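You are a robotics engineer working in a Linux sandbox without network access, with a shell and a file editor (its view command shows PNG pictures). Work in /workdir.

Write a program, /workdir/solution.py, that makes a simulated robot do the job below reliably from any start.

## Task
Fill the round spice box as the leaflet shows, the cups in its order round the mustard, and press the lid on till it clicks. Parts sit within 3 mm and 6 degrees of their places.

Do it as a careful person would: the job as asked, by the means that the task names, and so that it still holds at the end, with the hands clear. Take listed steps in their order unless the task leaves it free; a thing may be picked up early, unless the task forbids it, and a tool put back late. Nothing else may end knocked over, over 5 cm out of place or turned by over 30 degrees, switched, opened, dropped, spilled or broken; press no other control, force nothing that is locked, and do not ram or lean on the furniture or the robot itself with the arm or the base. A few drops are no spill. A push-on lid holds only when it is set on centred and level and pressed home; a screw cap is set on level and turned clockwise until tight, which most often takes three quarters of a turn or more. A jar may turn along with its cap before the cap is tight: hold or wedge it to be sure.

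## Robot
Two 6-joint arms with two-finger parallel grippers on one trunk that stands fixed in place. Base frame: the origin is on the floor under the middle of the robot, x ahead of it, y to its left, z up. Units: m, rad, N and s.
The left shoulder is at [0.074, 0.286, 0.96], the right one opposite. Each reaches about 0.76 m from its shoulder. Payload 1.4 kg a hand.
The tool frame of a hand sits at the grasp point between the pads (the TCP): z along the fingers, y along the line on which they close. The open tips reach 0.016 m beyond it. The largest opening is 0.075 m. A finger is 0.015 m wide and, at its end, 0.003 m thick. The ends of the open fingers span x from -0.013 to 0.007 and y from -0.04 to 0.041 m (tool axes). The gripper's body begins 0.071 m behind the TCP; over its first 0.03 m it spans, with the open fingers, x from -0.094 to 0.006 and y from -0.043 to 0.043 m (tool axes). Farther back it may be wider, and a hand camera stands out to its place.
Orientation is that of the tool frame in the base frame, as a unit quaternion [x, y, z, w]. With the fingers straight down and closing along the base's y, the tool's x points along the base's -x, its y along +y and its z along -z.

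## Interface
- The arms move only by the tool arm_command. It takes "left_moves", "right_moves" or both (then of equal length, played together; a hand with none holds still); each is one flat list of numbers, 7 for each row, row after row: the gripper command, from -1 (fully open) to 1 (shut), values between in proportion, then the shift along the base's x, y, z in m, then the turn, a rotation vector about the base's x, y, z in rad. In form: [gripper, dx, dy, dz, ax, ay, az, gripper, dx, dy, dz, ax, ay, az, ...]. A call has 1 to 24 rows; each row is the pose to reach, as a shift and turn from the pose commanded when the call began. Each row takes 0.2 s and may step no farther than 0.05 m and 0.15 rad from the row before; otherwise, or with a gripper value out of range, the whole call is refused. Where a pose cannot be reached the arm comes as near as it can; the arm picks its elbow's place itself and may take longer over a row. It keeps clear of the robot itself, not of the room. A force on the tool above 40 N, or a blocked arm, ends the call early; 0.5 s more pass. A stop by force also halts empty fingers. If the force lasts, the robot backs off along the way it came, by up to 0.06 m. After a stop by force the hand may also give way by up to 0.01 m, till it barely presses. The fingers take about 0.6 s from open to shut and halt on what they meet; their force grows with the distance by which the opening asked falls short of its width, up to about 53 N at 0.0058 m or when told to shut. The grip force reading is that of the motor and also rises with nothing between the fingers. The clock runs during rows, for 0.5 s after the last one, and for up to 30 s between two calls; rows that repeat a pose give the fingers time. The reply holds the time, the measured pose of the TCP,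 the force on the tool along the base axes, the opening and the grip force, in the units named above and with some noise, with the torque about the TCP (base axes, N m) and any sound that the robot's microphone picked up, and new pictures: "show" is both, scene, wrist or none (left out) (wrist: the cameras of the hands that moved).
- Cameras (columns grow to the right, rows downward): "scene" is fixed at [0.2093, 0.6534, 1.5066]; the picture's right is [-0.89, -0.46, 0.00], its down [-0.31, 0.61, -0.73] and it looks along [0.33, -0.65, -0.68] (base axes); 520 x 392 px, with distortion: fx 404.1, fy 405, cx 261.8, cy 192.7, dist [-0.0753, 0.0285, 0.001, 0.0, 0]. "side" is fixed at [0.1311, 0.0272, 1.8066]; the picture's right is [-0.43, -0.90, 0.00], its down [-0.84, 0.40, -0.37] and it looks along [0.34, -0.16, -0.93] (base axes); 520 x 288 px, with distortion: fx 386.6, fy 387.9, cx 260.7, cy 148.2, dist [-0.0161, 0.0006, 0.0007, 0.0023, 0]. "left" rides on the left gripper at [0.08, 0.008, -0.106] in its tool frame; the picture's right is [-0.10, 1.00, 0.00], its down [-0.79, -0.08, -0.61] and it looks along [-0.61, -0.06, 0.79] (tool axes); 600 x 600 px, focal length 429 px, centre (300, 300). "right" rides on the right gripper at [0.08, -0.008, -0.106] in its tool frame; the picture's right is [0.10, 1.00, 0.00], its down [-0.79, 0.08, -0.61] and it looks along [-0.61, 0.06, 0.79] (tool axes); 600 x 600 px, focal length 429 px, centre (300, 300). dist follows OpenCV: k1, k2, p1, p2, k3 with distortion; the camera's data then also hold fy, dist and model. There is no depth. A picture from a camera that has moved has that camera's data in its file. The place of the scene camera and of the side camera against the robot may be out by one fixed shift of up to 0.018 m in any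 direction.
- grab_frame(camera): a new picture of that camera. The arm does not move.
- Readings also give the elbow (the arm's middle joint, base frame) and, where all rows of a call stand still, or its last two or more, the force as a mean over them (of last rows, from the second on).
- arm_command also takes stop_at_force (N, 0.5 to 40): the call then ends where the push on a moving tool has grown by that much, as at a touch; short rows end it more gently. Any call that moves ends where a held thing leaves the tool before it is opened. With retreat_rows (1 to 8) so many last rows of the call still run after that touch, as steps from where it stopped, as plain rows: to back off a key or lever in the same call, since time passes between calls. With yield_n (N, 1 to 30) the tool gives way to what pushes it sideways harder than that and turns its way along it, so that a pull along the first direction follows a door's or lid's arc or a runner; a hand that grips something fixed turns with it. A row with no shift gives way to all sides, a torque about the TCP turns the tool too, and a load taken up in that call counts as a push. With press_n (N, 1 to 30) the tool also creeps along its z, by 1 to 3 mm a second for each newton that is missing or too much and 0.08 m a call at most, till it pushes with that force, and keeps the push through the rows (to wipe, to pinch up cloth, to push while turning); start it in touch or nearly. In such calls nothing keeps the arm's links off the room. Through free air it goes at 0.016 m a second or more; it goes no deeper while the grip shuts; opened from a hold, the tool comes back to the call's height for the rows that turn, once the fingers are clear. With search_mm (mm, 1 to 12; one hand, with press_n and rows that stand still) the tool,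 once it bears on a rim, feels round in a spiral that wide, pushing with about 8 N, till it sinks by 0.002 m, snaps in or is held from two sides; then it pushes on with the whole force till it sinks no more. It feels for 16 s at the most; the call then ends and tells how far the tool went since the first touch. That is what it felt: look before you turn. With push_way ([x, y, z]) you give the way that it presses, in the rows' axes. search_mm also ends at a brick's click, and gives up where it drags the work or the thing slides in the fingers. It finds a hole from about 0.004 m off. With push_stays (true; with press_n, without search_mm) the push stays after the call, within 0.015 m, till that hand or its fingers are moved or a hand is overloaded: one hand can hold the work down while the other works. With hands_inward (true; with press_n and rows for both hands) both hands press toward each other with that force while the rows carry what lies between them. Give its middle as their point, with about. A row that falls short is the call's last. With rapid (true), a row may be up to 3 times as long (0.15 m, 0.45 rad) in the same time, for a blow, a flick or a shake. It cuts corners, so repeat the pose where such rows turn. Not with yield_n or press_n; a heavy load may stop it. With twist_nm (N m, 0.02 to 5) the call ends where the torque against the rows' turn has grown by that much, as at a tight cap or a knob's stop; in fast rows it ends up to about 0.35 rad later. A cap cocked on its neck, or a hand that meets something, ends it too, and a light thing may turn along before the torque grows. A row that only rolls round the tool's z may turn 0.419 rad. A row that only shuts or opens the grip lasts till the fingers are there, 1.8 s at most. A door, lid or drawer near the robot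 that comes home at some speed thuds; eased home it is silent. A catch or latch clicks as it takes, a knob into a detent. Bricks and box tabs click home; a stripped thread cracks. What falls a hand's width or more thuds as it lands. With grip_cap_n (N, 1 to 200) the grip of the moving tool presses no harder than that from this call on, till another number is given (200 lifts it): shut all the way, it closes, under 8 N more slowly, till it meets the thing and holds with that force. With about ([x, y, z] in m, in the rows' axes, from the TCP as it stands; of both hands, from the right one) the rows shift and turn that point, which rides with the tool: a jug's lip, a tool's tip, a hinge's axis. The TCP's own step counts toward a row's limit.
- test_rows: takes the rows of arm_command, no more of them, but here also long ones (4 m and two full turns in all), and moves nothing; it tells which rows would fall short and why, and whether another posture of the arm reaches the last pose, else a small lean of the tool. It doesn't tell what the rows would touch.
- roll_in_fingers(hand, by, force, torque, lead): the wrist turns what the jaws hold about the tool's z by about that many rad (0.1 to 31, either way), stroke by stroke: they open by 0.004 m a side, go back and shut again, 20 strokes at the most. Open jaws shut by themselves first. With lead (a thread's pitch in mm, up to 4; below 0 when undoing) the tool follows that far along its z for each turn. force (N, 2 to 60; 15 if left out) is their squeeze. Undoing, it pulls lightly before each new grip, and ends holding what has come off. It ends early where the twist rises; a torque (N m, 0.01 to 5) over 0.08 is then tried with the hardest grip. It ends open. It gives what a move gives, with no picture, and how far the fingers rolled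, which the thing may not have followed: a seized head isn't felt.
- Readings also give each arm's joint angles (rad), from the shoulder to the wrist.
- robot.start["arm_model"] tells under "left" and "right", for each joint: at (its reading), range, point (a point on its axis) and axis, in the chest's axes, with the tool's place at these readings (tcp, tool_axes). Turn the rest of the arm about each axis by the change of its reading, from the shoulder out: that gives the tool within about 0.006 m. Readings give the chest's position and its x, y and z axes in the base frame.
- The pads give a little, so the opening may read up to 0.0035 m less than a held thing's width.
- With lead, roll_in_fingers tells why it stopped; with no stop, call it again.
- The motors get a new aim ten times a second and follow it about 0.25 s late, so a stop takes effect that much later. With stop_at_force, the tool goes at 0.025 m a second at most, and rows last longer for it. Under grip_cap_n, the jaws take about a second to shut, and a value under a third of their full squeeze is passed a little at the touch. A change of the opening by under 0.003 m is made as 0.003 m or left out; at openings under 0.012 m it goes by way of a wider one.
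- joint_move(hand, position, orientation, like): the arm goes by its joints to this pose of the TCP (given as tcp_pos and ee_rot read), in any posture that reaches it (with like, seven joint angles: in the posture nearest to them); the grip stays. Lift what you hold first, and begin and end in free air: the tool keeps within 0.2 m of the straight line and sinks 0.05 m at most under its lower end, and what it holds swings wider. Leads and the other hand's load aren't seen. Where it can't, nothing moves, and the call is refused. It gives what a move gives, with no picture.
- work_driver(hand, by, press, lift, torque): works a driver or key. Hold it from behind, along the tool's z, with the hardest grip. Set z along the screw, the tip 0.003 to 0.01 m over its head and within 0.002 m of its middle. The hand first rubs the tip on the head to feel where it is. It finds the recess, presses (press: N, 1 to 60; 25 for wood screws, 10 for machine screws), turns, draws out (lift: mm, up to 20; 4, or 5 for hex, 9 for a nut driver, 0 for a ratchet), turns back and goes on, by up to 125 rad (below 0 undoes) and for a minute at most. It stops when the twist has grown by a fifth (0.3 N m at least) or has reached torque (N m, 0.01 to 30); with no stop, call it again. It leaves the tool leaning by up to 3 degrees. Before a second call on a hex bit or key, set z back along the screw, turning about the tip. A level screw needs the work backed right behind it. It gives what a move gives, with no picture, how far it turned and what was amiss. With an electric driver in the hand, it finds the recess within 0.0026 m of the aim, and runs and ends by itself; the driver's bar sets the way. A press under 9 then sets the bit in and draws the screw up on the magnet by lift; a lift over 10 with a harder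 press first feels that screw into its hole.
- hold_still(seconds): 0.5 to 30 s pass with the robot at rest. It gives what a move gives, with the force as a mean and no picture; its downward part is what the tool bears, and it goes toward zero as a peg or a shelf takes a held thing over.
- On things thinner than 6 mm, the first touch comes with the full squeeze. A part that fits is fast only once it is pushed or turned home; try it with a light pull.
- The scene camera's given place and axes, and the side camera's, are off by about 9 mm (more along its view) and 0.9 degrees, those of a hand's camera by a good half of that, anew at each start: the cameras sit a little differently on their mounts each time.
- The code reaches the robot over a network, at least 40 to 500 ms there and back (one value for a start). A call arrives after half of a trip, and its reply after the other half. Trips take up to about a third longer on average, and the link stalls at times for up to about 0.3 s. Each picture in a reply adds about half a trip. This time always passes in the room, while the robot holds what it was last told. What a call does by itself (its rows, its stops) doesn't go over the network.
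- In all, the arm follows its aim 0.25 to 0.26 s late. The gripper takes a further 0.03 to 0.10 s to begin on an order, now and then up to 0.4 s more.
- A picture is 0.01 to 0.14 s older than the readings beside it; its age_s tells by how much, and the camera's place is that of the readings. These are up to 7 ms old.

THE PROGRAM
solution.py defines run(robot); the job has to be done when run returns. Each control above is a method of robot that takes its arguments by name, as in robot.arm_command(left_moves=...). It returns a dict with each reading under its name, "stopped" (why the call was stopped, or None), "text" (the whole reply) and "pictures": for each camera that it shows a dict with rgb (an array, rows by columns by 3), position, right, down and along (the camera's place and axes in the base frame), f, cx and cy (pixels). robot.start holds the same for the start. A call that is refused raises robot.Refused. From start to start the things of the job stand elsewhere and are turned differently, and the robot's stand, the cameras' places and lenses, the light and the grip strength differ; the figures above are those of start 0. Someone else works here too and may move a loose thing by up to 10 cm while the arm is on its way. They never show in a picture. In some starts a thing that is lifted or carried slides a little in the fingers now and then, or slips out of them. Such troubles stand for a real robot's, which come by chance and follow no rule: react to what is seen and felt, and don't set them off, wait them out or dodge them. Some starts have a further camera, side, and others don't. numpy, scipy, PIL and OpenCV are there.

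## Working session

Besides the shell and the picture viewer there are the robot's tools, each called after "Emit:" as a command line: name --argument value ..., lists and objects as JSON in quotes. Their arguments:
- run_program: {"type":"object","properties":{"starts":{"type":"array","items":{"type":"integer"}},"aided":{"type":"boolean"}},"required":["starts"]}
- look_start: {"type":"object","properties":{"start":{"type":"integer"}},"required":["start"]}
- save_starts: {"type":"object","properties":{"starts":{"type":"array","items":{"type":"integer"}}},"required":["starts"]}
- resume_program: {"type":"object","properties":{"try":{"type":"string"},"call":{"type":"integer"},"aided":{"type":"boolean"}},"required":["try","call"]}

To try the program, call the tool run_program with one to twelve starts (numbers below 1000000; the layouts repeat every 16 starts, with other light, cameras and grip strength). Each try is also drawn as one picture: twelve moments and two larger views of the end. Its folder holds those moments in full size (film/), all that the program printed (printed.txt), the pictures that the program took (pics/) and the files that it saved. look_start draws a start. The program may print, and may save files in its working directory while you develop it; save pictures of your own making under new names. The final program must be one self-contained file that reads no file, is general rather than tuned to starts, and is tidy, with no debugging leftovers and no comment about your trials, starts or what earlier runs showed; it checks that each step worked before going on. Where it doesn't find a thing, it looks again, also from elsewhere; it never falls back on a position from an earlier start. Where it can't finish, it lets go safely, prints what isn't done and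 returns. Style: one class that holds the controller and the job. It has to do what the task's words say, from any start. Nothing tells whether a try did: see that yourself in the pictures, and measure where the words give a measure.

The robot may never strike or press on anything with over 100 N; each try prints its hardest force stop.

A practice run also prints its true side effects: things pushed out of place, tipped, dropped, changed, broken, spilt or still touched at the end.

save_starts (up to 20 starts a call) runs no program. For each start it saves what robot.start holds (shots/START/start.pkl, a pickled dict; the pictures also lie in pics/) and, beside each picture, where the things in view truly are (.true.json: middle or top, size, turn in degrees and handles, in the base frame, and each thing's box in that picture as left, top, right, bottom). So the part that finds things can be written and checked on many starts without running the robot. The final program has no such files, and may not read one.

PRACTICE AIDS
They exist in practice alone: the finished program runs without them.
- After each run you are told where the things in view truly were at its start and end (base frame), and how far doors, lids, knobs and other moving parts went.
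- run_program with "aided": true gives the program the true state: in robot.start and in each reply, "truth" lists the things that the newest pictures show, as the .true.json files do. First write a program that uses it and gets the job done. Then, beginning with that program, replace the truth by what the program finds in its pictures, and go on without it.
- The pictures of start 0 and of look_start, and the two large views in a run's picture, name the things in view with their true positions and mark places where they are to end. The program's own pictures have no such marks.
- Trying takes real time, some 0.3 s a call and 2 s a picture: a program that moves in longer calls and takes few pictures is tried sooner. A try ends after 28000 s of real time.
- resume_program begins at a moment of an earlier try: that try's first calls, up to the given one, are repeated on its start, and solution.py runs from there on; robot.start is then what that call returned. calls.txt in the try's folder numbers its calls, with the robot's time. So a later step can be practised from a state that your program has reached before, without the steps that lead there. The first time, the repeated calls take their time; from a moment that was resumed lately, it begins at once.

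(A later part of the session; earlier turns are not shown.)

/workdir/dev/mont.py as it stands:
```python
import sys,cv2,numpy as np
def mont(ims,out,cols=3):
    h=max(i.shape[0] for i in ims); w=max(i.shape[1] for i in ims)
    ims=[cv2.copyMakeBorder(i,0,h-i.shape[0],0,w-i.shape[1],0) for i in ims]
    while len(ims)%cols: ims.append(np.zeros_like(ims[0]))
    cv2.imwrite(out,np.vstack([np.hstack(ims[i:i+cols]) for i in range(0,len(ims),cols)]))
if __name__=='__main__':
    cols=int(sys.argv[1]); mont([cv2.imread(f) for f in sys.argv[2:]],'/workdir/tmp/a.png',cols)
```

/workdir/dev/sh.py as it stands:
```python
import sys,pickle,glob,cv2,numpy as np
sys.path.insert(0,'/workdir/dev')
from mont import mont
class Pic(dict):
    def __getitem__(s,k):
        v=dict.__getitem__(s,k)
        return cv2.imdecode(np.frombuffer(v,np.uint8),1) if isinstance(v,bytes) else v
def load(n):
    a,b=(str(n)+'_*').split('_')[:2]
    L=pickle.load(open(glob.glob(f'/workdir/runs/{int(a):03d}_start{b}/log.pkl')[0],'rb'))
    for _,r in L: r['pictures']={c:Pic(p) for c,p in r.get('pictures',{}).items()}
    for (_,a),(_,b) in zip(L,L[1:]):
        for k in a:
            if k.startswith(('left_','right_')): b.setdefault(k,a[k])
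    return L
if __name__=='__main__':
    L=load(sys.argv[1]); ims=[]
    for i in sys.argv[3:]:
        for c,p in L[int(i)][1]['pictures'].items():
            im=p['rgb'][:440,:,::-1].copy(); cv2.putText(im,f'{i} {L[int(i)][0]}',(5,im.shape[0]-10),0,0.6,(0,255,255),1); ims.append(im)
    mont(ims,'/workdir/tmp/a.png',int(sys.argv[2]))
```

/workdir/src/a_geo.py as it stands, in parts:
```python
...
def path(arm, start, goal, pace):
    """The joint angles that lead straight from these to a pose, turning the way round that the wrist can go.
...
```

Emit:
run_program --starts '[310,312,313,402,403,412,415,400,401,404,405,407]'

```text
start 310: the program ran to its end; ended at 1284 s after 577 calls; force stops 0; side effects: none; picture: runs/036_start310/film.png
truly, at the start (base frame, m): round spice box middle [0.547, -0.012, 0.764], turned -77.0 degrees; mustard cup middle [0.495, -0.317, 0.762], turned -89.0 degrees; turmeric cup middle [0.408, -0.219, 0.762], turned -89.0 degrees; chilli powder cup middle [0.493, -0.217, 0.762], turned -89.0 degrees; urad dal cup middle [0.578, -0.216, 0.762], turned -89.0 degrees; cumin cup middle [0.412, -0.419, 0.762], turned -89.0 degrees; fennel cup middle [0.497, -0.417, 0.762], turned -89.0 degrees; chana dal cup middle [0.41, -0.319, 0.762], turned -89.0 degrees; inner plate middle [0.438, 0.225, 0.755], turned -87.0 degrees; cinnamon stick middle [0.564, -0.291, 0.751], turned -89.0 degrees; cinnamon stick middle [0.566, -0.381, 0.751], turned -89.0 degrees; little spice spoon middle [0.626, -0.39, 0.754], turned -89.0 degrees; spice box lid middle [0.584, 0.366, 0.773], turned -87.0 degrees; dishcloth middle [0.556, -0.597, 0.759], its own corners [[0.514, -0.574, 0.741], [0.511, -0.653, 0.747], [0.653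, -0.644, 0.742], [0.7, -0.522, 0.741]], 27% lying open; navy tray middle [0.52, -0.317, 0.747], turned -89.0 degrees; blue tray middle [0.514, 0.297, 0.747], turned -87.0 degrees
truly, at the end (base frame, m): round spice box middle [0.446, -0.022, 0.764], turned -79.0 degrees; mustard cup middle [0.446, -0.022, 0.762], turned -50.0 degrees; turmeric cup middle [0.48, 0.014, 0.762], turned -74.0 degrees; chilli powder cup middle [0.431, 0.026, 0.762], turned -7.0 degrees; urad dal cup middle [0.397, -0.009, 0.762], turned -103.0 degrees; cumin cup middle [0.412, -0.059, 0.762], turned -21.0 degrees; fennel cup middle [0.461, -0.071, 0.762], turned 18.0 degrees; chana dal cup middle [0.494, -0.034, 0.762], turned -117.0 degrees; inner plate middle [0.447, -0.022, 0.792], turned -45.0 degrees; cinnamon stick middle [0.435, 0.02, 0.792], turned 15.0 degrees; cinnamon stick middle [0.487, -0.031, 0.792], turned 76.0 degrees; little spice spoon middle [0.418, -0.052, 0.789], turned -42.0 degrees; spice box lid middle [0.446, -0.022, 0.803], turned -131.0 degrees; blue tray middle [0.514, 0.297, 0.747], turned -87.0 degrees; navy tray middle [0.52, -0.317, 0.747], turned -89.0 degrees; dishcloth middle [0.556, -0.597, 0.759], its own corners [[0.514, -0.574, 0.741], [0.511, -0.653, 0.747], [0.653, -0.644, 0.742], [0.7, -0.522, 0.741]], 27% lying open

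start 312: the program ran to its end; ended at 1498 s after 562 calls; force stops 0; side effects: none; picture: runs/036_start312/film.png
truly, at the start (base frame, m): round spice box middle [0.548, -0.099, 0.764], turned -86.0 degrees; mustard cup middle [0.495, -0.366, 0.762], turned -90.0 degrees; turmeric cup middle [0.409, -0.267, 0.762], turned -90.0 degrees; chilli powder cup middle [0.494, -0.266, 0.762], turned -90.0 degrees; urad dal cup middle [0.579, -0.266, 0.762], turned -90.0 degrees; cumin cup middle [0.41, -0.467, 0.762], turned -90.0 degrees; fennel cup middle [0.495, -0.466, 0.762], turned -90.0 degrees; chana dal cup middle [0.41, -0.367, 0.762], turned -90.0 degrees; inner plate middle [0.441, 0.109, 0.755], turned -86.0 degrees; cinnamon stick middle [0.565, -0.341, 0.751], turned -90.0 degrees; cinnamon stick middle [0.565, -0.431, 0.751], turned -90.0 degrees; little spice spoon middle [0.625, -0.441, 0.754], turned -90.0 degrees; spice box lid middle [0.585, 0.252, 0.773], turned -86.0 degrees; blue tray middle [0.516, 0.183, 0.747], turned -86.0 degrees; navy tray middle [0.52, -0.366, 0.747], turned -90.0 degrees
truly, at the end (base frame, m): round spice box middle [0.387, -0.097, 0.764], turned -91.0 degrees; mustard cup middle [0.387, -0.096, 0.762], turned -51.0 degrees; turmeric cup middle [0.425, -0.064, 0.762], turned -72.0 degrees; chilli powder cup middle [0.377, -0.048, 0.762], turned -5.0 degrees; urad dal cup middle [0.339, -0.079, 0.762], turned -111.0 degrees; cumin cup middle [0.348, -0.13, 0.762], turned -31.0 degrees; fennel cup middle [0.396, -0.147, 0.762], turned 19.0 degrees; chana dal cup middle [0.435, -0.114, 0.762], turned -117.0 degrees; inner plate middle [0.437, 0.105, 0.755], turned -86.0 degrees; cinnamon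 stick middle [0.565, -0.341, 0.751], turned -90.0 degrees; cinnamon stick middle [0.565, -0.431, 0.751], turned -90.0 degrees; little spice spoon middle [0.625, -0.441, 0.754], turned -90.0 degrees; spice box lid middle [0.585, 0.252, 0.773], turned -86.0 degrees; navy tray middle [0.52, -0.366, 0.747], turned -90.0 degrees; blue tray middle [0.516, 0.183, 0.747], turned -86.0 degrees
Stopped: the plate will not go into its place. Not done: plate, spoon, first stick, second stick, lid

start 313: the program ran to its end; ended at 1277 s after 525 calls; force stops 0; side effects: none; picture: runs/036_start313/film.png
truly, at the start (base frame, m): round spice box middle [0.53, -0.041, 0.764], turned -91.0 degrees; mustard cup middle [0.494, -0.317, 0.762], turned -92.0 degrees; turmeric cup middle [0.412, -0.215, 0.762], turned -92.0 degrees; chilli powder cup middle [0.497, -0.217, 0.762], turned -92.0 degrees; urad dal cup middle [0.582, -0.219, 0.762], turned -92.0 degrees; cumin cup middle [0.406, -0.414, 0.762], turned -92.0 degrees; fennel cup middle [0.491, -0.417, 0.762], turned -92.0 degrees; chana dal cup middle [0.409, -0.314, 0.762], turned -92.0 degrees; inner plate middle [0.419, 0.174, 0.755], turned -92.0 degrees; cinnamon stick middle [0.565, -0.294, 0.751], turned -92.0 degrees; cinnamon stick middle [0.562, -0.384, 0.751], turned -92.0 degrees; little spice spoon middle [0.622, -0.395, 0.754], turned -92.0 degrees; spice box lid middle [0.577, 0.301, 0.773], turned -92.0 degrees; blue tray middle [0.501, 0.239, 0.747], turned -92.0 degrees; dishcloth middle [0.556, -0.647, 0.759], its own corners [[0.514, -0.624, 0.741], [0.511, -0.703, 0.747], [0.653, -0.694, 0.742], [0.7, -0.572, 0.741]], 27% lying open; navy tray middle [0.519, -0.317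, 0.747], turned -92.0 degrees
truly, at the end (base frame, m): round spice box middle [0.408, -0.033, 0.764], turned -92.0 degrees; mustard cup middle [0.409, -0.033, 0.762], turned -52.0 degrees; turmeric cup middle [0.442, 0.003, 0.762], turned -76.0 degrees; chilli powder cup middle [0.394, 0.016, 0.762], turned -9.0 degrees; urad dal cup middle [0.36, -0.019, 0.762], turned -106.0 degrees; cumin cup middle [0.373, -0.068, 0.762], turned -24.0 degrees; fennel cup middle [0.421, -0.081, 0.762], turned 15.0 degrees; chana dal cup middle [0.456, -0.046, 0.762], turned -121.0 degrees; inner plate middle [0.409, -0.032, 0.792], turned -47.0 degrees; cinnamon stick middle [0.4, 0.01, 0.792], turned 13.0 degrees; cinnamon stick middle [0.447, -0.044, 0.792], turned 74.0 degrees; little spice spoon middle [0.379, -0.061, 0.789], turned -47.0 degrees; spice box lid middle [0.408, -0.033, 0.803], turned -137.0 degrees; blue tray middle [0.501, 0.239, 0.747], turned -92.0 degrees; navy tray middle [0.519, -0.317, 0.747], turned -92.0 degrees; dishcloth middle [0.556, -0.647, 0.759], its own corners [[0.514, -0.624, 0.741], [0.511, -0.703, 0.747], [0.653, -0.694, 0.742], [0.7, -0.572, 0.741]], 27% lying open

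start 402: the program ran to its end; ended at 1326 s after 538 calls; force stops 0; side effects: none; picture: runs/036_start402/film.png
truly, at the start (base frame, m): round spice box middle [0.55, 0.004, 0.764], turned -74.0 degrees; mustard cup middle [0.495, -0.28, 0.762], turned -90.0 degrees; turmeric cup middle [0.41, -0.18, 0.762], turned -90.0 degrees; chilli powder cup middle [0.495, -0.18, 0.762], turned -90.0 degrees; urad dal cup middle [0.58, -0.18, 0.762], turned -90.0 degrees; cumin cup middle [0.41, -0.38, 0.762], turned -90.0 degrees; fennel cup middle [0.495, -0.38, 0.762], turned -90.0 degrees; chana dal cup middle [0.41, -0.28, 0.762], turned -90.0 degrees; inner plate middle [0.436, 0.258, 0.755], turned -93.0 degrees; cinnamon stick middle [0.565, -0.255, 0.751], turned -90.0 degrees; cinnamon stick middle [0.565, -0.345, 0.751], turned -90.0 degrees; little spice spoon middle [0.625, -0.355, 0.754], turned -90.0 degrees; spice box lid middle [0.595, 0.383, 0.773], turned -93.0 degrees; dishcloth middle [0.556, -0.597, 0.759], its own corners [[0.514, -0.574, 0.741], [0.511, -0.653, 0.747], [0.653, -0.644, 0.742], [0.7, -0.522, 0.741]], 27% lying open; blue tray middle [0.519, 0.322, 0.747], turned -93.0 degrees; navy tray middle [0.52, -0.28, 0.747], turned -90.0 degrees
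truly, at the end (base frame, m): round spice box middle [0.412, 0.01, 0.764], turned -77.0 degrees; mustard cup middle [0.411, 0.009, 0.762], turned -57.0 degrees; turmeric cup middle [0.445, 0.047, 0.762], turned -80.0 degrees; chilli powder cup middle [0.396, 0.058, 0.762], turned -12.0 degrees; urad dal cup middle [0.362, 0.021, 0.762], turned -110.0 degrees; cumin cup middle [0.378, -0.028, 0.762], turned -35.0 degrees; fennel cup middle [0.428, -0.038, 0.762], turned 11.0 degrees; chana dal cup middle [0.461, -0.001, 0.762], turned 55.0 degrees; inner plate middle [0.412, 0.01, 0.792], turned -43.0 degrees; cinnamon stick middle [0.4, 0.05, 0.792], turned -163.0 degrees; cinnamon stick middle [0.452, 0.002, 0.792], turned 77.0 degrees; little spice spoon middle [0.385, -0.02, 0.789], turned -42.0 degrees; spice box lid middle [0.596, 0.384, 0.773], turned -94.0 degrees; blue tray middle [0.519, 0.322, 0.747], turned -93.0 degrees; navy tray middle [0.52, -0.28, 0.747], turned -90.0 degrees; dishcloth middle [0.556, -0.597, 0.759], its own corners [[0.514, -0.574, 0.741], [0.511, -0.653, 0.747], [0.653, -0.644, 0.742], [0.7, -0.522, 0.741]], 27% lying open
Stopped: the plate is no longer seen on the box. Not done: plate, lid

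start 403: the program ran to its end; ended at 1312 s after 556 calls; force stops 0; side effects: none; picture: runs/036_start403/film.png
truly, at the start (base frame, m): round spice box middle [0.523, 0.056, 0.764], turned -91.0 degrees; mustard cup middle [0.495, -0.23, 0.762], turned -90.0 degrees; turmeric cup middle [0.41, -0.13, 0.762], turned -90.0 degrees; chilli powder cup middle [0.495, -0.13, 0.762], turned -90.0 degrees; urad dal cup middle [0.58, -0.13, 0.762], turned -90.0 degrees; cumin cup middle [0.41, -0.33, 0.762], turned -90.0 degrees; fennel cup middle [0.495, -0.33, 0.762], turned -90.0 degrees; chana dal cup middle [0.41, -0.23, 0.762], turned -90.0 degrees; inner plate middle [0.421, 0.287, 0.755], turned -92.0 degrees; cinnamon stick middle [0.565, -0.205, 0.751], turned -90.0 degrees; cinnamon stick middle [0.565, -0.295, 0.751], turned -90.0 degrees; little spice spoon middle [0.625, -0.305, 0.754], turned -90.0 degrees; spice box lid middle [0.579, 0.414, 0.773], turned -92.0 degrees; blue tray middle [0.503, 0.352, 0.747], turned -92.0 degrees; dishcloth middle [0.556, -0.547, 0.759], its own corners [[0.514, -0.524, 0.741], [0.511, -0.603, 0.747], [0.653, -0.594, 0.742], [0.7, -0.472, 0.741]], 27% lying open
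truly, at the end (base frame, m): round spice box middle [0.42, 0.058, 0.764], turned -91.0 degrees; mustard cup middle [0.419, 0.058, 0.762], turned -57.0 degrees; turmeric cup middle [0.45, 0.1, 0.762], turned -74.0 degrees; chilli powder cup middle [0.399, 0.105, 0.762], turned -14.0 degrees; urad dal cup middle [0.37, 0.063, 0.762], turned -105.0 degrees; cumin cup middle [0.39, 0.018, 0.762], turned -28.0 degrees; fennel cup middle [0.44, 0.013, 0.762], turned 21.0 degrees; chana dal cup middle [0.47, 0.053, 0.762], turned -119.0 degrees; inner plate middle [0.42, 0.057, 0.792], turned -36.0 degrees; cinnamon stick middle [0.403, 0.095, 0.792], turned -156.0 degrees; cinnamon stick middle [0.462, 0.053, 0.792], turned 84.0 degrees; little spice spoon middle [0.396, 0.023, 0.789], turned -37.0 degrees; spice box lid middle [0.42, 0.058, 0.803], turned -133.0 degrees; blue tray middle [0.503, 0.352, 0.747], turned -92.0 degrees; navy tray middle [0.52, -0.23, 0.747], turned -90.0 degrees; dishcloth middle [0.556, -0.547, 0.759], its own corners [[0.514, -0.524, 0.741], [0.511, -0.603, 0.747], [0.653, -0.594, 0.742], [0.7, -0.472, 0.741]], 27% lying open

start 412: the program ran to its end; ended at 1355 s after 460 calls; force stops 0; side effects: none; picture: runs/036_start412/film.png
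truly, at the start (base frame, m): round spice box middle [0.542, 0.007, 0.764], turned -59.0 degrees; mustard cup middle [0.492, -0.301, 0.762], turned -87.0 degrees; turmeric cup middle [0.401, -0.206, 0.762], turned -87.0 degrees; chilli powder cup middle [0.486, -0.201, 0.762], turned -87.0 degrees; urad dal cup middle [0.571, -0.196, 0.762], turned -87.0 degrees; cumin cup middle [0.413, -0.405, 0.762], turned -87.0 degrees; fennel cup middle [0.497, -0.401, 0.762], turned -87.0 degrees; chana dal cup middle [0.407, -0.306, 0.762], turned -87.0 degrees; inner plate middle [0.427, 0.249, 0.755], turned -93.0 degrees; cinnamon stick middle [0.56, -0.272, 0.751], turned -87.0 degrees; cinnamon stick middle [0.565, -0.362, 0.751], turned -87.0 degrees; little spice spoon middle [0.626, -0.368, 0.754], turned -87.0 degrees; spice box lid middle [0.589, 0.371, 0.773], turned -93.0 degrees; blue tray middle [0.511, 0.312, 0.747], turned -93.0 degrees; dishcloth middle [0.556, -0.597, 0.759], its own corners [[0.514, -0.574, 0.741], [0.511, -0.653, 0.747], [0.653, -0.644, 0.742], [0.7, -0.522, 0.741]], 27% lying open; navy tray middle [0.517, -0.299, 0.747], turned -87.0 degrees
truly, at the end (base frame, m): round spice box middle [0.429, 0.011, 0.764], turned -59.0 degrees; mustard cup middle [0.429, 0.012, 0.762], turned -45.0 degrees; turmeric cup middle [0.464, 0.049, 0.762], turned -70.0 degrees; chilli powder cup middle [0.416, 0.06, 0.762], turned 2.0 degrees; urad dal cup middle [0.381, 0.022, 0.762], turned -106.0 degrees; cumin cup middle [0.395, -0.025, 0.762], turned -24.0 degrees; fennel cup middle [0.444, -0.036, 0.762], turned 22.0 degrees; chana dal cup middle [0.478, 0.0, 0.762], turned -114.0 degrees; inner plate middle [0.595, -0.537, 0.758], turned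 171.0 degrees; cinnamon stick middle [0.56, -0.272, 0.751], turned -87.0 degrees; cinnamon stick middle [0.565, -0.362, 0.751], turned -87.0 degrees; little spice spoon middle [0.752, -0.584, 0.744], turned 151.0 degrees; spice box lid middle [0.589, 0.371, 0.773], turned -93.0 degrees; blue tray middle [0.511, 0.312, 0.747], turned -93.0 degrees; navy tray middle [0.517, -0.299, 0.747], turned -87.0 degrees; dishcloth middle [0.57, -0.606, 0.754], its own corners [[0.513, -0.575, 0.741], [0.506, -0.655, 0.747], [0.665, -0.652, 0.742], [0.72, -0.531, 0.741]], 29% lying open
Stopped: the plate cannot be found. Not done: spoon, first stick, second stick, lid

start 415: the program ran to its end; ended at 1141 s after 512 calls; force stops 0; side effects: none; picture: runs/036_start415/film.png
truly, at the start (base frame, m): round spice box middle [0.55, 0.007, 0.764], turned -91.0 degrees; mustard cup middle [0.489, -0.269, 0.762], turned -92.0 degrees; turmeric cup middle [0.408, -0.166, 0.762], turned -92.0 degrees; chilli powder cup middle [0.493, -0.17, 0.762], turned -92.0 degrees; urad dal cup middle [0.578, -0.173, 0.762], turned -92.0 degrees; cumin cup middle [0.4, -0.366, 0.762], turned -92.0 degrees; fennel cup middle [0.485, -0.369, 0.762], turned -92.0 degrees; chana dal cup middle [0.404, -0.266, 0.762], turned -92.0 degrees; inner plate middle [0.429, 0.25, 0.755], turned -95.0 degrees; cinnamon stick middle [0.56, -0.247, 0.751], turned -92.0 degrees; cinnamon stick middle [0.557, -0.337, 0.751], turned -92.0 degrees; little spice spoon middle [0.616, -0.349, 0.754], turned -92.0 degrees; spice box lid middle [0.593, 0.369, 0.773], turned -95.0 degrees; dishcloth middle [0.556, -0.597, 0.759], its own corners [[0.514, -0.574, 0.741], [0.511, -0.653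, 0.747], [0.653, -0.644, 0.742], [0.7, -0.522, 0.741]], 27% lying open; navy tray middle [0.514, -0.27, 0.747], turned -92.0 degrees; blue tray middle [0.514, 0.312, 0.747], turned -95.0 degrees
truly, at the end (base frame, m): round spice box middle [0.422, 0.014, 0.764], turned -93.0 degrees; mustard cup middle [0.421, 0.014, 0.762], turned -59.0 degrees; turmeric cup middle [0.453, 0.054, 0.762], turned -71.0 degrees; chilli powder cup middle [0.403, 0.061, 0.762], turned -11.0 degrees; urad dal cup middle [0.371, 0.022, 0.762], turned -110.0 degrees; cumin cup middle [0.391, -0.026, 0.762], turned -25.0 degrees; fennel cup middle [0.44, -0.032, 0.762], turned 22.0 degrees; chana dal cup middle [0.472, 0.008, 0.762], turned -116.0 degrees; inner plate middle [0.422, 0.014, 0.792], turned -39.0 degrees; cinnamon stick middle [0.407, 0.053, 0.792], turned -160.0 degrees; cinnamon stick middle [0.463, 0.009, 0.792], turned 82.0 degrees; little spice spoon middle [0.396, -0.018, 0.789], turned -38.0 degrees; spice box lid middle [0.422, 0.014, 0.803], turned -144.0 degrees; blue tray middle [0.514, 0.312, 0.747], turned -95.0 degrees; navy tray middle [0.514, -0.27, 0.747], turned -92.0 degrees; dishcloth middle [0.556, -0.597, 0.759], its own corners [[0.514, -0.574, 0.741], [0.511, -0.653, 0.747], [0.653, -0.644, 0.742], [0.7, -0.522, 0.741]], 27% lying open

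start 400: the program ran to its end; ended at 1188 s after 520 calls; force stops 0; side effects: none; picture: runs/036_start400/film.png
truly, at the start (base frame, m): round spice box middle [0.57, -0.033, 0.764], turned -90.0 degrees; mustard cup middle [0.492, -0.33, 0.762], turned -91.0 degrees; turmeric cup middle [0.408, -0.229, 0.762], turned -91.0 degrees; chilli powder cup middle [0.493, -0.23, 0.762], turned -91.0 degrees; urad dal cup middle [0.578, -0.231, 0.762], turned -91.0 degrees; cumin cup middle [0.406, -0.429, 0.762], turned -91.0 degrees; fennel cup middle [0.491, -0.43, 0.762], turned -91.0 degrees; chana dal cup middle [0.407, -0.329, 0.762], turned -91.0 degrees; inner plate middle [0.441, 0.182, 0.755], turned -88.0 degrees; cinnamon stick middle [0.563, -0.306, 0.751], turned -91.0 degrees; cinnamon stick middle [0.562, -0.396, 0.751], turned -91.0 degrees; little spice spoon middle [0.622, -0.407, 0.754], turned -91.0 degrees; spice box lid middle [0.589, 0.321, 0.773], turned -88.0 degrees; blue tray middle [0.518, 0.254, 0.747], turned -88.0 degrees; navy tray middle [0.517, -0.33, 0.747], turned -91.0 degrees; dishcloth middle [0.556, -0.647, 0.759], its own corners [[0.514, -0.624, 0.741], [0.511, -0.703, 0.747], [0.653, -0.694, 0.742], [0.7, -0.572, 0.741]], 27% lying open
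truly, at the end (base frame, m): round spice box middle [0.437, -0.038, 0.764], turned -88.0 degrees; mustard cup middle [0.436, -0.039, 0.762], turned -53.0 degrees; turmeric cup middle [0.473, -0.004, 0.762], turned -84.0 degrees; chilli powder cup middle [0.425, 0.011, 0.762], turned -8.0 degrees; urad dal cup middle [0.388, -0.025, 0.762], turned -106.0 degrees; cumin cup middle [0.401, -0.073, 0.762], turned -26.0 degrees; fennel cup middle [0.448, -0.088, 0.762], turned 13.0 degrees; chana dal cup middle [0.485, -0.053, 0.762], turned -114.0 degrees; inner plate middle [0.437, -0.038, 0.792], turned -47.0 degrees; cinnamon stick middle [0.428, 0.003, 0.792], turned -168.0 degrees; cinnamon stick middle [0.477, -0.049, 0.792], turned 74.0 degrees; little spice spoon middle [0.406, -0.066, 0.789], turned -49.0 degrees; spice box lid middle [0.437, -0.038, 0.803], turned -134.0 degrees; blue tray middle [0.518, 0.254, 0.747], turned -88.0 degrees; navy tray middle [0.517, -0.33, 0.747], turned -91.0 degrees; dishcloth middle [0.556, -0.647, 0.759], its own corners [[0.514, -0.624, 0.741], [0.511, -0.703, 0.747], [0.653, -0.694, 0.742], [0.7, -0.572, 0.741]], 27% lying open

start 401: the program ran to its end; ended at 1520 s after 643 calls; force stops 0; side effects: none; picture: runs/036_start401/film.png
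truly, at the start (base frame, m): round spice box middle [0.559, 0.05, 0.764], turned -75.0 degrees; mustard cup middle [0.492, -0.255, 0.762], turned -89.0 degrees; turmeric cup middle [0.405, -0.157, 0.762], turned -89.0 degrees; chilli powder cup middle [0.49, -0.155, 0.762], turned -89.0 degrees; urad dal cup middle [0.575, -0.154, 0.762], turned -89.0 degrees; cumin cup middle [0.409, -0.357, 0.762], turned -89.0 degrees; fennel cup middle [0.494, -0.355, 0.762], turned -89.0 degrees; chana dal cup middle [0.407, -0.257, 0.762], turned -89.0 degrees; inner plate middle [0.437, 0.273, 0.755], turned -86.0 degrees; cinnamon stick middle [0.562, -0.229, 0.751], turned -89.0 degrees; cinnamon stick middle [0.563, -0.319, 0.751], turned -89.0 degrees; little spice spoon middle [0.624, -0.328, 0.754], turned -89.0 degrees; spice box lid middle [0.582, 0.414, 0.773], turned -86.0 degrees; dishcloth middle [0.556, -0.547, 0.759], its own corners [[0.514, -0.524, 0.741], [0.511, -0.603, 0.747], [0.653, -0.594, 0.742], [0.7, -0.472, 0.741]], 27% lying open; blue tray middle [0.512, 0.346, 0.747], turned -86.0 degrees; navy tray middle [0.517, -0.255, 0.747], turned -89.0 degrees
truly, at the end (base frame, m): round spice box middle [0.42, 0.052, 0.764], turned -77.0 degrees; mustard cup middle [0.42, 0.053, 0.762], turned -104.0 degrees; turmeric cup middle [0.448, 0.093, 0.762], turned -76.0 degrees; chilli powder cup middle [0.398, 0.098, 0.762], turned -5.0 degrees; urad dal cup middle [0.37, 0.056, 0.762], turned -105.0 degrees; cumin cup middle [0.391, 0.011, 0.762], turned -17.0 degrees; fennel cup middle [0.442, 0.008, 0.762], turned 23.0 degrees; chana dal cup middle [0.471, 0.049, 0.762], turned -117.0 degrees; inner plate middle [0.419, 0.052, 0.792], turned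 -35.0 degrees; cinnamon stick middle [0.401, 0.088, 0.792], turned -155.0 degrees; cinnamon stick middle [0.462, 0.049, 0.792], turned 86.0 degrees; little spice spoon middle [0.397, 0.016, 0.789], turned -37.0 degrees; spice box lid middle [0.42, 0.052, 0.803], turned -135.0 degrees; blue tray middle [0.512, 0.346, 0.747], turned -86.0 degrees; navy tray middle [0.517, -0.255, 0.747], turned -89.0 degrees; dishcloth middle [0.556, -0.547, 0.759], its own corners [[0.514, -0.524, 0.741], [0.511, -0.603, 0.747], [0.653, -0.594, 0.742], [0.7, -0.472, 0.741]], 27% lying open

start 404: the program ran to its end; ended at 1191 s after 458 calls; force stops 0; side effects: none; picture: runs/036_start404/film.png
truly, at the start (base frame, m): round spice box middle [0.537, -0.008, 0.764], turned -78.0 degrees; mustard cup middle [0.493, -0.29, 0.762], turned -88.0 degrees; turmeric cup middle [0.405, -0.193, 0.762], turned -88.0 degrees; chilli powder cup middle [0.489, -0.19, 0.762], turned -88.0 degrees; urad dal cup middle [0.574, -0.188, 0.762], turned -88.0 degrees; cumin cup middle [0.411, -0.393, 0.762], turned -88.0 degrees; fennel cup middle [0.496, -0.39, 0.762], turned -88.0 degrees; chana dal cup middle [0.408, -0.293, 0.762], turned -88.0 degrees; inner plate middle [0.431, 0.205, 0.755], turned -89.0 degrees; cinnamon stick middle [0.562, -0.263, 0.751], turned -88.0 degrees; cinnamon stick middle [0.565, -0.353, 0.751], turned -88.0 degrees; little spice spoon middle [0.625, -0.361, 0.754], turned -88.0 degrees; spice box lid middle [0.582, 0.34, 0.773], turned -89.0 degrees; dishcloth middle [0.556, -0.597, 0.759], its own corners [[0.514, -0.574, 0.741], [0.511, -0.653, 0.747], [0.653, -0.644, 0.742], [0.7, -0.522, 0.741]], 27% lying open; navy tray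 middle [0.518, -0.29, 0.747], turned -88.0 degrees; blue tray middle [0.51, 0.275, 0.747], turned -89.0 degrees
truly, at the end (base frame, m): round spice box middle [0.421, -0.003, 0.764], turned -78.0 degrees; mustard cup middle [0.422, -0.003, 0.762], turned -49.0 degrees; turmeric cup middle [0.455, 0.033, 0.762], turned -71.0 degrees; chilli powder cup middle [0.406, 0.045, 0.762], turned -11.0 degrees; urad dal cup middle [0.372, 0.008, 0.762], turned -104.0 degrees; cumin cup middle [0.388, -0.04, 0.762], turned -26.0 degrees; fennel cup middle [0.437, -0.051, 0.762], turned 19.0 degrees; chana dal cup middle [0.471, -0.015, 0.762], turned -115.0 degrees; inner plate middle [0.421, -0.003, 0.792], turned -44.0 degrees; cinnamon stick middle [0.41, 0.038, 0.792], turned -164.0 degrees; cinnamon stick middle [0.461, -0.014, 0.792], turned 77.0 degrees; little spice spoon middle [0.392, -0.034, 0.789], turned -43.0 degrees; spice box lid middle [0.421, -0.003, 0.803], turned -147.0 degrees; blue tray middle [0.51, 0.275, 0.747], turned -89.0 degrees; navy tray middle [0.518, -0.29, 0.747], turned -88.0 degrees; dishcloth middle [0.556, -0.597, 0.759], its own corners [[0.514, -0.574, 0.741], [0.511, -0.653, 0.747], [0.653, -0.644, 0.742], [0.7, -0.522, 0.741]], 27% lying open

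start 405: the program ran to its end; ended at 1136 s after 505 calls; force stops 0; side effects: none; picture: runs/036_start405/film.png
truly, at the start (base frame, m): round spice box middle [0.562, -0.017, 0.764], turned -90.0 degrees; mustard cup middle [0.495, -0.28, 0.762], turned -90.0 degrees; turmeric cup middle [0.41, -0.18, 0.762], turned -90.0 degrees; chilli powder cup middle [0.495, -0.18, 0.762], turned -90.0 degrees; urad dal cup middle [0.58, -0.18, 0.762], turned -90.0 degrees; cumin cup middle [0.41, -0.38, 0.762], turned -90.0 degrees; fennel cup middle [0.495, -0.38, 0.762], turned -90.0 degrees; chana dal cup middle [0.41, -0.28, 0.762], turned -90.0 degrees; inner plate middle [0.425, 0.275, 0.755], turned -95.0 degrees; cinnamon stick middle [0.565, -0.255, 0.751], turned -90.0 degrees; cinnamon stick middle [0.565, -0.345, 0.751], turned -90.0 degrees; little spice spoon middle [0.625, -0.355, 0.754], turned -90.0 degrees; spice box lid middle [0.59, 0.392, 0.773], turned -95.0 degrees; dishcloth middle [0.556, -0.597, 0.759], its own corners [[0.514, -0.574, 0.741], [0.511, -0.653, 0.747], [0.653, -0.644, 0.742], [0.7, -0.522, 0.741]], 27% lying open; navy tray middle [0.52, -0.28, 0.747], turned -90.0 degrees
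truly, at the end (base frame, m): round spice box middle [0.448, -0.028, 0.764], turned -93.0 degrees; mustard cup middle [0.448, -0.028, 0.762], turned -53.0 degrees; turmeric cup middle [0.48, 0.01, 0.762], turned -78.0 degrees; chilli powder cup middle [0.43, 0.02, 0.762], turned -10.0 degrees; urad dal cup middle [0.398, -0.019, 0.762], turned -112.0 degrees; cumin cup middle [0.416, -0.067, 0.762], turned -32.0 degrees; fennel cup middle [0.465, -0.075, 0.762], turned 16.0 degrees; chana dal cup middle [0.497, -0.036, 0.762], turned -123.0 degrees; inner plate middle [0.448, -0.028, 0.792], turned -41.0 degrees; cinnamon stick middle [0.434, 0.012, 0.792], turned -160.0 degrees; cinnamon stick middle [0.489, -0.037, 0.792], turned 80.0 degrees; little spice spoon middle [0.42, -0.06, 0.789], turned -40.0 degrees; spice box lid middle [0.448, -0.028, 0.803], turned -145.0 degrees; blue tray middle [0.511, 0.335, 0.747], turned -95.0 degrees; navy tray middle [0.52, -0.28, 0.747], turned -90.0 degrees; dishcloth middle [0.556, -0.597, 0.759], its own corners [[0.514, -0.574, 0.741], [0.511, -0.653, 0.747], [0.653, -0.644, 0.742], [0.7, -0.522, 0.741]], 27% lying open

start 407: the program ran to its end; ended at 1250 s after 526 calls; force stops 0; side effects: none; picture: runs/036_start407/film.png
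truly, at the start (base frame, m): round spice box middle [0.564, -0.049, 0.764], turned -68.0 degrees; mustard cup middle [0.491, -0.35, 0.762], turned -87.0 degrees; turmeric cup middle [0.401, -0.255, 0.762], turned -87.0 degrees; chilli powder cup middle [0.485, -0.25, 0.762], turned -87.0 degrees; urad dal cup middle [0.57, -0.246, 0.762], turned -87.0 degrees; cumin cup middle [0.412, -0.455, 0.762], turned -87.0 degrees; fennel cup middle [0.497, -0.45, 0.762], turned -87.0 degrees; chana dal cup middle [0.406, -0.355, 0.762], turned -87.0 degrees; inner plate middle [0.43, 0.204, 0.755], turned -92.0 degrees; cinnamon stick middle [0.56, -0.321, 0.751], turned -87.0 degrees; cinnamon stick middle [0.565, -0.411, 0.751], turned -87.0 degrees; little spice spoon middle [0.625, -0.418, 0.754], turned -87.0 degrees; spice box lid middle [0.587, 0.331, 0.773], turned -92.0 degrees; blue tray middle [0.512, 0.27, 0.747], turned -92.0 degrees; navy tray middle [0.516, -0.349, 0.747], turned -87.0 degrees; dishcloth middle [0.556, -0.647, 0.759], its own corners [[0.514, -0.624, 0.741], [0.511, -0.703, 0.747], [0.653, -0.694, 0.742], [0.7, -0.572, 0.741]], 27% lying open
truly, at the end (base frame, m): round spice box middle [0.422, -0.043, 0.764], turned -66.0 degrees; mustard cup middle [0.422, -0.043, 0.762], turned -40.0 degrees; turmeric cup middle [0.458, -0.01, 0.762], turned -67.0 degrees; chilli powder cup middle [0.41, 0.007, 0.762], turned -7.0 degrees; urad dal cup middle [0.374, -0.029, 0.762], turned -112.0 degrees; cumin cup middle [0.384, -0.076, 0.762], turned -19.0 degrees; fennel cup middle [0.432, -0.092, 0.762], turned 13.0 degrees; chana dal cup middle [0.47, -0.059, 0.762], turned -112.0 degrees; inner plate middle [0.422, -0.043, 0.792], turned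 -49.0 degrees; cinnamon stick middle [0.463, -0.057, 0.792], turned 71.0 degrees; cinnamon stick middle [0.414, -0.001, 0.792], turned -169.0 degrees; little spice spoon middle [0.391, -0.071, 0.789], turned -49.0 degrees; spice box lid middle [0.422, -0.043, 0.803], turned -141.0 degrees; blue tray middle [0.512, 0.27, 0.747], turned -92.0 degrees; navy tray middle [0.516, -0.349, 0.747], turned -87.0 degrees; dishcloth middle [0.556, -0.647, 0.759], its own corners [[0.514, -0.624, 0.741], [0.511, -0.703, 0.747], [0.653, -0.694, 0.742], [0.7, -0.572, 0.741]], 27% lying open
```

```bash
cd /workdir; grep -n -A22 'cal left' runs/036_start312/dbg.txt | grep -v packed | cut -c1-200; grep -A14 'PICK plate try 2' runs/036_start312/dbg.txt | cut -c1-200; echo; tail -14 runs/036_start402/dbg.txt | cut -c1-200
```

```text
185:345 cal left 7 [40.7 9.3 12.9] [0.0 0.0 -0.4 1.7 -0.8 -0.2] [-10.9 1.2 -2.0 -7.0 -7.5 -0.2] [81.5 9.2 -104.8]
186-349 notice box 1 True 0.83 0.81 0.66 0.45 0.40 0.40 0.38
187-349 notice mustard 7 True 
195-351 notice lid 1 True 0.93 0.93 0.93 0.93 0.36 0.32
196-353 notice lid 1 True 0.94 0.94 0.94 0.94 0.94 0.23
197-353 PACK ('plate',)
198-356 notice plate 0 False 0.40
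199-358 notice plate 1 True 0.89 0.59 0.45 0.44 0.42 0.39
200-360 notice plate 1 True 0.91 0.91 0.56 0.43 0.41 0.37 0.34
201-360 PICK plate try 1 [474.1 115.3 771.4] t 741.8
202-360   plan op 0.034 tilt 15 lean -0 leeway 122.8
203-363   at [-0.1 0.5 41.2][0.2 -0.2 0.1]  plate 0.84/0.87 [0.5 0.1 -0.9][-0.2 0.3 -0.0]  Fz -0
204-365   at [-0.1 -0.4 21.2][0.0 -0.3 -0.0]  plate 0.81/0.85 [0.3 0.5 -0.5][-0.1 0.1 -0.2]  Fz 0
205-367   at [-0.0 -0.1 1.5][-0.0 -0.3 0.2]  plate 0.77/0.82 [-0.1 -0.1 0.1][0.1 0.1 -0.0]  Fz 1
206-369 fingers 0 0.0189 34.0
207-370 !! stopped in row 8 (left hand): the held thing left the tool; the commanded pose is now the measured one [] F [-2.6, 1.0, -2.2] op 0.0008
384 PICK plate try 2 [469.3 110.9 771.4] t 854.3
384   plan op 0.034 tilt 5 lean -0 leeway 84.7
387   at [-1.3 -1.1 42.1][0.3 -0.0 -0.4]  plate 0.88/0.85 [2.1 1.6 0.4][-0.2 0.1 0.3]  Fz 1
389   at [-0.3 -0.5 20.8][0.5 -0.2 0.1]  plate 0.88/0.82 [-0.2 0.0 -1.0][-0.2 0.0 -0.1]  Fz 1
391   at [-0.8 0.6 1.5][0.1 -0.2 0.2]  plate 0.87/0.80 [0.4 -0.0 0.4][-0.1 0.1 -0.1]  Fz 0
393   at [0.5 -0.3 0.4][0.0 -0.1 0.1]  plate 0.85/0.80 [-0.7 -0.8 -0.0][0.0 0.1 -0.1]  Fz 0
395 fingers 0 0.0186 33.4
398 LOST  plate 0.85/0.80 [-0.7 -0.8 -0.0][0.0 0.1 -0.1] box 0.20/0.57 [-0.1 -2.1 1.1][-0.0 0.0 -0.4]
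403 fingers 0.034 0.0338 0.0
407 notice plate 1 True 0.87 0.87 0.60 0.49 0.49 0.47 0.43
407 notice plate 1 True 0.87 0.87 0.60 0.50 0.48 0.45 0.43
407   packed plate False [-0.1 -0.3 -0.0][0.0 -0.0 -36.0] 
410 notice plate 1 True 0.90 0.88 0.70 0.46 0.42 0.37 0.35
410 PICK plate try 3 [468.2 111.5 771.5] t 943.0
410   plan op 0.034 tilt 5 lean -0 leeway 86.1

512 notice lid 0 False 0.29 0.28 0.28 0.27 0.26 0.26 0.25
514 notice lid 0 False 0.61 0.54 0.46 0.44 0.43 0.43 0.42
516 notice lid 0 False 0.57 0.43 0.43 0.41 0.40 0.40 0.38
519 notice lid 0 False 0.47 0.45 0.45 0.44 0.44 0.44 0.42
521 notice lid 0 False 0.28 0.28 0.27 0.27 0.26 0.25 0.25
523 notice lid 0 False 0.51 0.49 0.43 0.43 0.42 0.41 0.37
525 notice lid 0 False 0.59 0.47 0.45 0.45 0.45 0.44 0.42
527 notice lid 0 False 0.52 0.48 0.46 0.46 0.45 0.44 0.40
529 notice lid 0 False 0.34
531 notice lid 0 False 0.50 0.47 0.46 0.45 0.45 0.44 0.44
533 notice lid 1 True 0.92 0.91 0.88 0.80 0.65 0.65 0.58
535 notice lid 1 True 0.91 0.91 0.91 0.91 0.91 0.91 0.91
535 notice plate 0 False 0.33 0.32 0.32 0.30 0.30 0.29 0.27
538 END real 2419 s, sim 1326 s {'mustard': 2}
```

```bash
cd /workdir && grep -A34 'PICK spoon' runs/036_start412/dbg.txt | cut -c1-230
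```

```text
386 PICK spoon try 1 [617.7 -364.6 759.1] t 971.0
386   plan op 0.021 tilt -24 lean -10 leeway 13.6
391   at [-2.1 -1.1 40.3][0.0 0.2 -0.2]  spoon 0.88/1.00 [0.7 1.4 0.2][-0.0 0.0 0.4]  Fz 0
393   at [-1.1 -0.8 19.3][0.0 0.2 -0.2]  spoon 0.87/1.00 [0.3 0.3 -0.5][0.0 0.0 -0.1]  Fz 2
395   at [-1.3 -0.7 0.5][-0.0 0.4 0.1]  spoon 0.84/1.00 [0.4 -0.9 -0.3][0.0 0.0 -0.3]  Fz 0
397   at [-0.6 -0.1 -0.0][-0.1 0.2 0.2]  spoon 0.82/1.00 [0.0 0.4 0.1][0.0 -0.0 -0.1]  Fz 1
399 fingers 0 0.0088 7.8
404   at [-0.3 1.5 26.5][-0.1 -0.5 0.3]  spoon 0.94/0.63 [0.5 -0.6 4.4][0.0 0.0 -0.0] plate 0.90/0.66 [1.5 -1.6 1.0][0.1 0.5 -0.4]  Fz -0
406   at [-2.0 1.1 21.5][0.2 -0.3 -0.0]  spoon 0.90/0.63 [-0.0 0.1 0.3][0.0 0.0 0.1] plate 0.87/0.62 [0.8 -1.2 -0.1][0.1 0.2 -0.0]  Fz 0
408   at [-2.3 0.2 20.4][0.1 0.1 -0.1]  spoon 0.95/0.63 [-0.0 0.0 -0.2][0.0 0.0 -0.1] plate 0.90/0.61 [0.4 -0.0 0.3][-0.0 -0.0 -0.1]  Fz -0
410   at [-0.4 -0.2 22.1][-0.0 -0.2 0.3]  spoon 0.94/0.63 [-0.0 -0.0 0.5][0.0 0.0 0.4] plate 0.89/0.63 [-0.0 0.0 -0.4][-0.0 0.1 0.1]  Fz 1
412   at [-0.7 0.1 7.5][-0.0 0.2 -0.2]  plate 0.91/0.53 [0.0 0.1 0.2][-0.1 -0.0 0.1]  Fz 0
414   at [1.0 0.0 3.4][-0.1 -0.2 -0.1]  plate 0.90/0.52 [-0.9 0.2 -0.3][-0.0 -0.0 0.2]  Fz 0
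416   at [-0.0 -0.4 3.4][-0.3 -0.3 0.0]  plate 0.91/0.51 [1.2 0.3 0.1][0.1 -0.0 -0.0]  Fz 3
418   at [-0.2 -0.8 3.4][-0.5 -0.5 -0.0]  plate 0.92/0.51 [0.6 -0.6 -0.4][0.1 -0.0 -0.0]  Fz 4
420 fingers 0.0135 0.0128 0.1
421   TOUCH [0.1 -0.5 -0.0][0.0 -0.0 -0.2] held [-0.3 -0.1 -3.9][0.3 0.7 -0.3]  plate 0.90/0.51 [-0.2 -0.1 0.4][0.0 -0.0 -0.1] spoon 0.97/0.97 [0.3 -0.4 -0.0][0.0 -0.0 -0.3]  Fz 2
422 fingers 0.0135 0.0128 0.1
428 notice plate 0 False 0.29 0.29 0.28 0.27 0.27 0.25 0.23
430 notice plate 0 False 0.28 0.27 0.27 0.27 0.26 0.25 0.24
432 notice plate 0 False 0.27 0.27 0.26 0.26 0.25 0.25 0.24
434 notice plate 0 False 0.25 0.24 0.23 0.23 0.22 0.22 0.22
436 notice plate 0 False 0.51 0.51 0.42 0.41 0.28 0.27 0.26
438 notice plate 0 False 0.25 0.24 0.24 0.24 0.22 0.17
441 notice plate 0 False 0.30 0.29 0.28 0.27 0.27 0.26 0.26
443 notice plate 0 False 0.26 0.25 0.25 0.25 0.24 0.24 0.24
445 notice plate 0 False 0.52 0.49 0.48 0.48 0.48 0.28 0.27
447 notice plate 0 False 0.26 0.25 0.25 0.24 0.24 0.23 0.23
449 notice plate 0 False 0.29 0.29 0.28 0.27 0.26 0.26 0.25
451 notice plate 0 False 0.25 0.24 0.24 0.23 0.23 0.23 0.22
453 notice plate 0 False 0.27 0.27 0.26 0.24 0.24 0.24 0.24
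455 notice plate 0 False 0.29 0.28 0.27 0.26 0.26 0.25 0.25
458 notice plate 0 False 0.31 0.29 0.29 0.27 0.26 0.26 0.26
459 !! None ['heard: thud'] F [-0.6, 0.6, -0.7] op 0.0339
460 END real 2483 s, sim 1355 s {'chilli': 2, 'fennel': 2, 'first stick': 0, 'second stick': 0, 'lid': 0}
```

```bash
cd /workdir && cat dev/show.py; python3 dev/show.py 36_412 3 0.85 404 410 418 421 428 434 2>&1 | cut -c1-200; cp tmp/a.png tmp/a412.png; python3 - <<'E' 2>&1 | cut -c1-200
import sys; sys.path.insert(0,'dev')
from sh import *
L=load('36_412')
for i in range(411,434):
    r=L[i][1]
    if r['call'][0]=='arm_command':
        m=r['call'][1]['right_moves']; print(i,L[i][0][-38:],len(m)//7,'cmd %.4f'%((1-m[0])*.075/2),r['right_tcp_pos'],r['right_opening'],r['right_gripper_force'],r['right_contact_force'])
E
```

```text
"""python3 dev/show.py RUN COLS ZOOM idx... : pictures with fitted outlines -> tmp/a.png"""
import sys; sys.path.insert(0,'/workdir/dev')
from sh import *
L=load(sys.argv[1]); k=float(sys.argv[3]); ims=[]
for i in sys.argv[4:]:
    r=L[int(i.rstrip('n'))][1]
    for c,p in r['pictures'].items():
        im=cv2.resize((255*(p['rgb'][:440,:,::-1]/255)**.8).astype(np.uint8),None,fx=k,fy=k,interpolation=cv2.INTER_CUBIC)
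        for m in ([] if i.endswith('n') else r.get('marks',[])):
            for u in m: cv2.circle(im,tuple(int(a) for a in ((u+0.5)*k-0.5)*16),12,(0,0,255),-1,cv2.LINE_AA,4)
        cv2.putText(im,i,(5,im.shape[0]-10),0,0.6,(0,255,255),1); ims.append(im)
mont(ims,'/workdir/tmp/a.png',int(sys.argv[2]))
411 place/steer/steer/move/<genexpr>/send 4 cmd 0.0000 [0.392, -0.0077, 0.8116] 0.0088 7.6 [-1.2, -0.5, 0.3]
413 place/steer/steer/move/<genexpr>/send 2 cmd 0.0000 [0.3929, -0.0077, 0.8073] 0.0088 7.8 [-2.3, -3.4, 0.2]
415 place/steer/steer/move/<genexpr>/send 4 cmd 0.0000 [0.393, -0.0079, 0.8073] 0.0087 7.9 [1.0, 2.1, 2.8]
417 place/steer/steer/move/<genexpr>/send 5 cmd 0.0000 [0.3934, -0.0089, 0.8069] 0.0087 7.6 [-1.4, 0.2, 4.5]
419 /bed_down/set_fingers/set_fingers/send 1 cmd 0.0000 [0.3934, -0.0091, 0.8073] 0.0087 7.4 [-0.2, -0.4, 1.9]
420 /bed_down/set_fingers/set_fingers/send 4 cmd 0.0135 [0.3935, -0.0084, 0.8077] 0.0128 0.1 [0.2, 1.2, 2.2]
422 er/let_go/set_fingers/set_fingers/send 4 cmd 0.0135 [0.3935, -0.0084, 0.8077] 0.0128 0.1 [-0.7, 1.4, 2.1]
423 ansfer/let_go/rise/move/<genexpr>/send 5 cmd 0.0135 [0.3936, -0.0108, 0.8431] 0.0128 0.1 [1.6, 4.5, -2.0]
424 find/look_at/rise/move/<genexpr>/send 2 cmd 0.0135 [0.3894, -0.009, 0.8437] 0.0128 0.1 [-1.8, -4.6, -1.6]
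425 travel/travel/rise/move/<genexpr>/send 2 cmd 0.0750 [0.3863, -0.009, 0.8483] 0.0128 0.0 [3.2, 5.2, -2.4]
426 k_at/travel/travel/move/<genexpr>/send 24 cmd 0.0750 [0.4052, -0.0123, 0.9063] 0.0128 0.0 [-2.8, -2.8, -2.4]
427 k_at/travel/travel/move/<genexpr>/send 10 cmd 0.0750 [0.4108, -0.0127, 0.9197] 0.0128 0.0 [-0.9, -1.1, -2.1]
429 k_at/travel/travel/move/<genexpr>/send 11 cmd 0.0750 [0.4259, -0.057, 0.9626] 0.0129 0.1 [-5.9, -4.1, -4.4]
431 k_at/travel/travel/move/<genexpr>/send 17 cmd 0.0750 [0.367, 0.0065, 0.9626] 0.013 0.2 [-0.9, -0.6, -2.2]
433 k_at/travel/travel/move/<genexpr>/send 20 cmd 0.0750 [0.4819, -0.3097, 0.9644] 0.013 0.0 [5.6, -1.1, 1.4]
```

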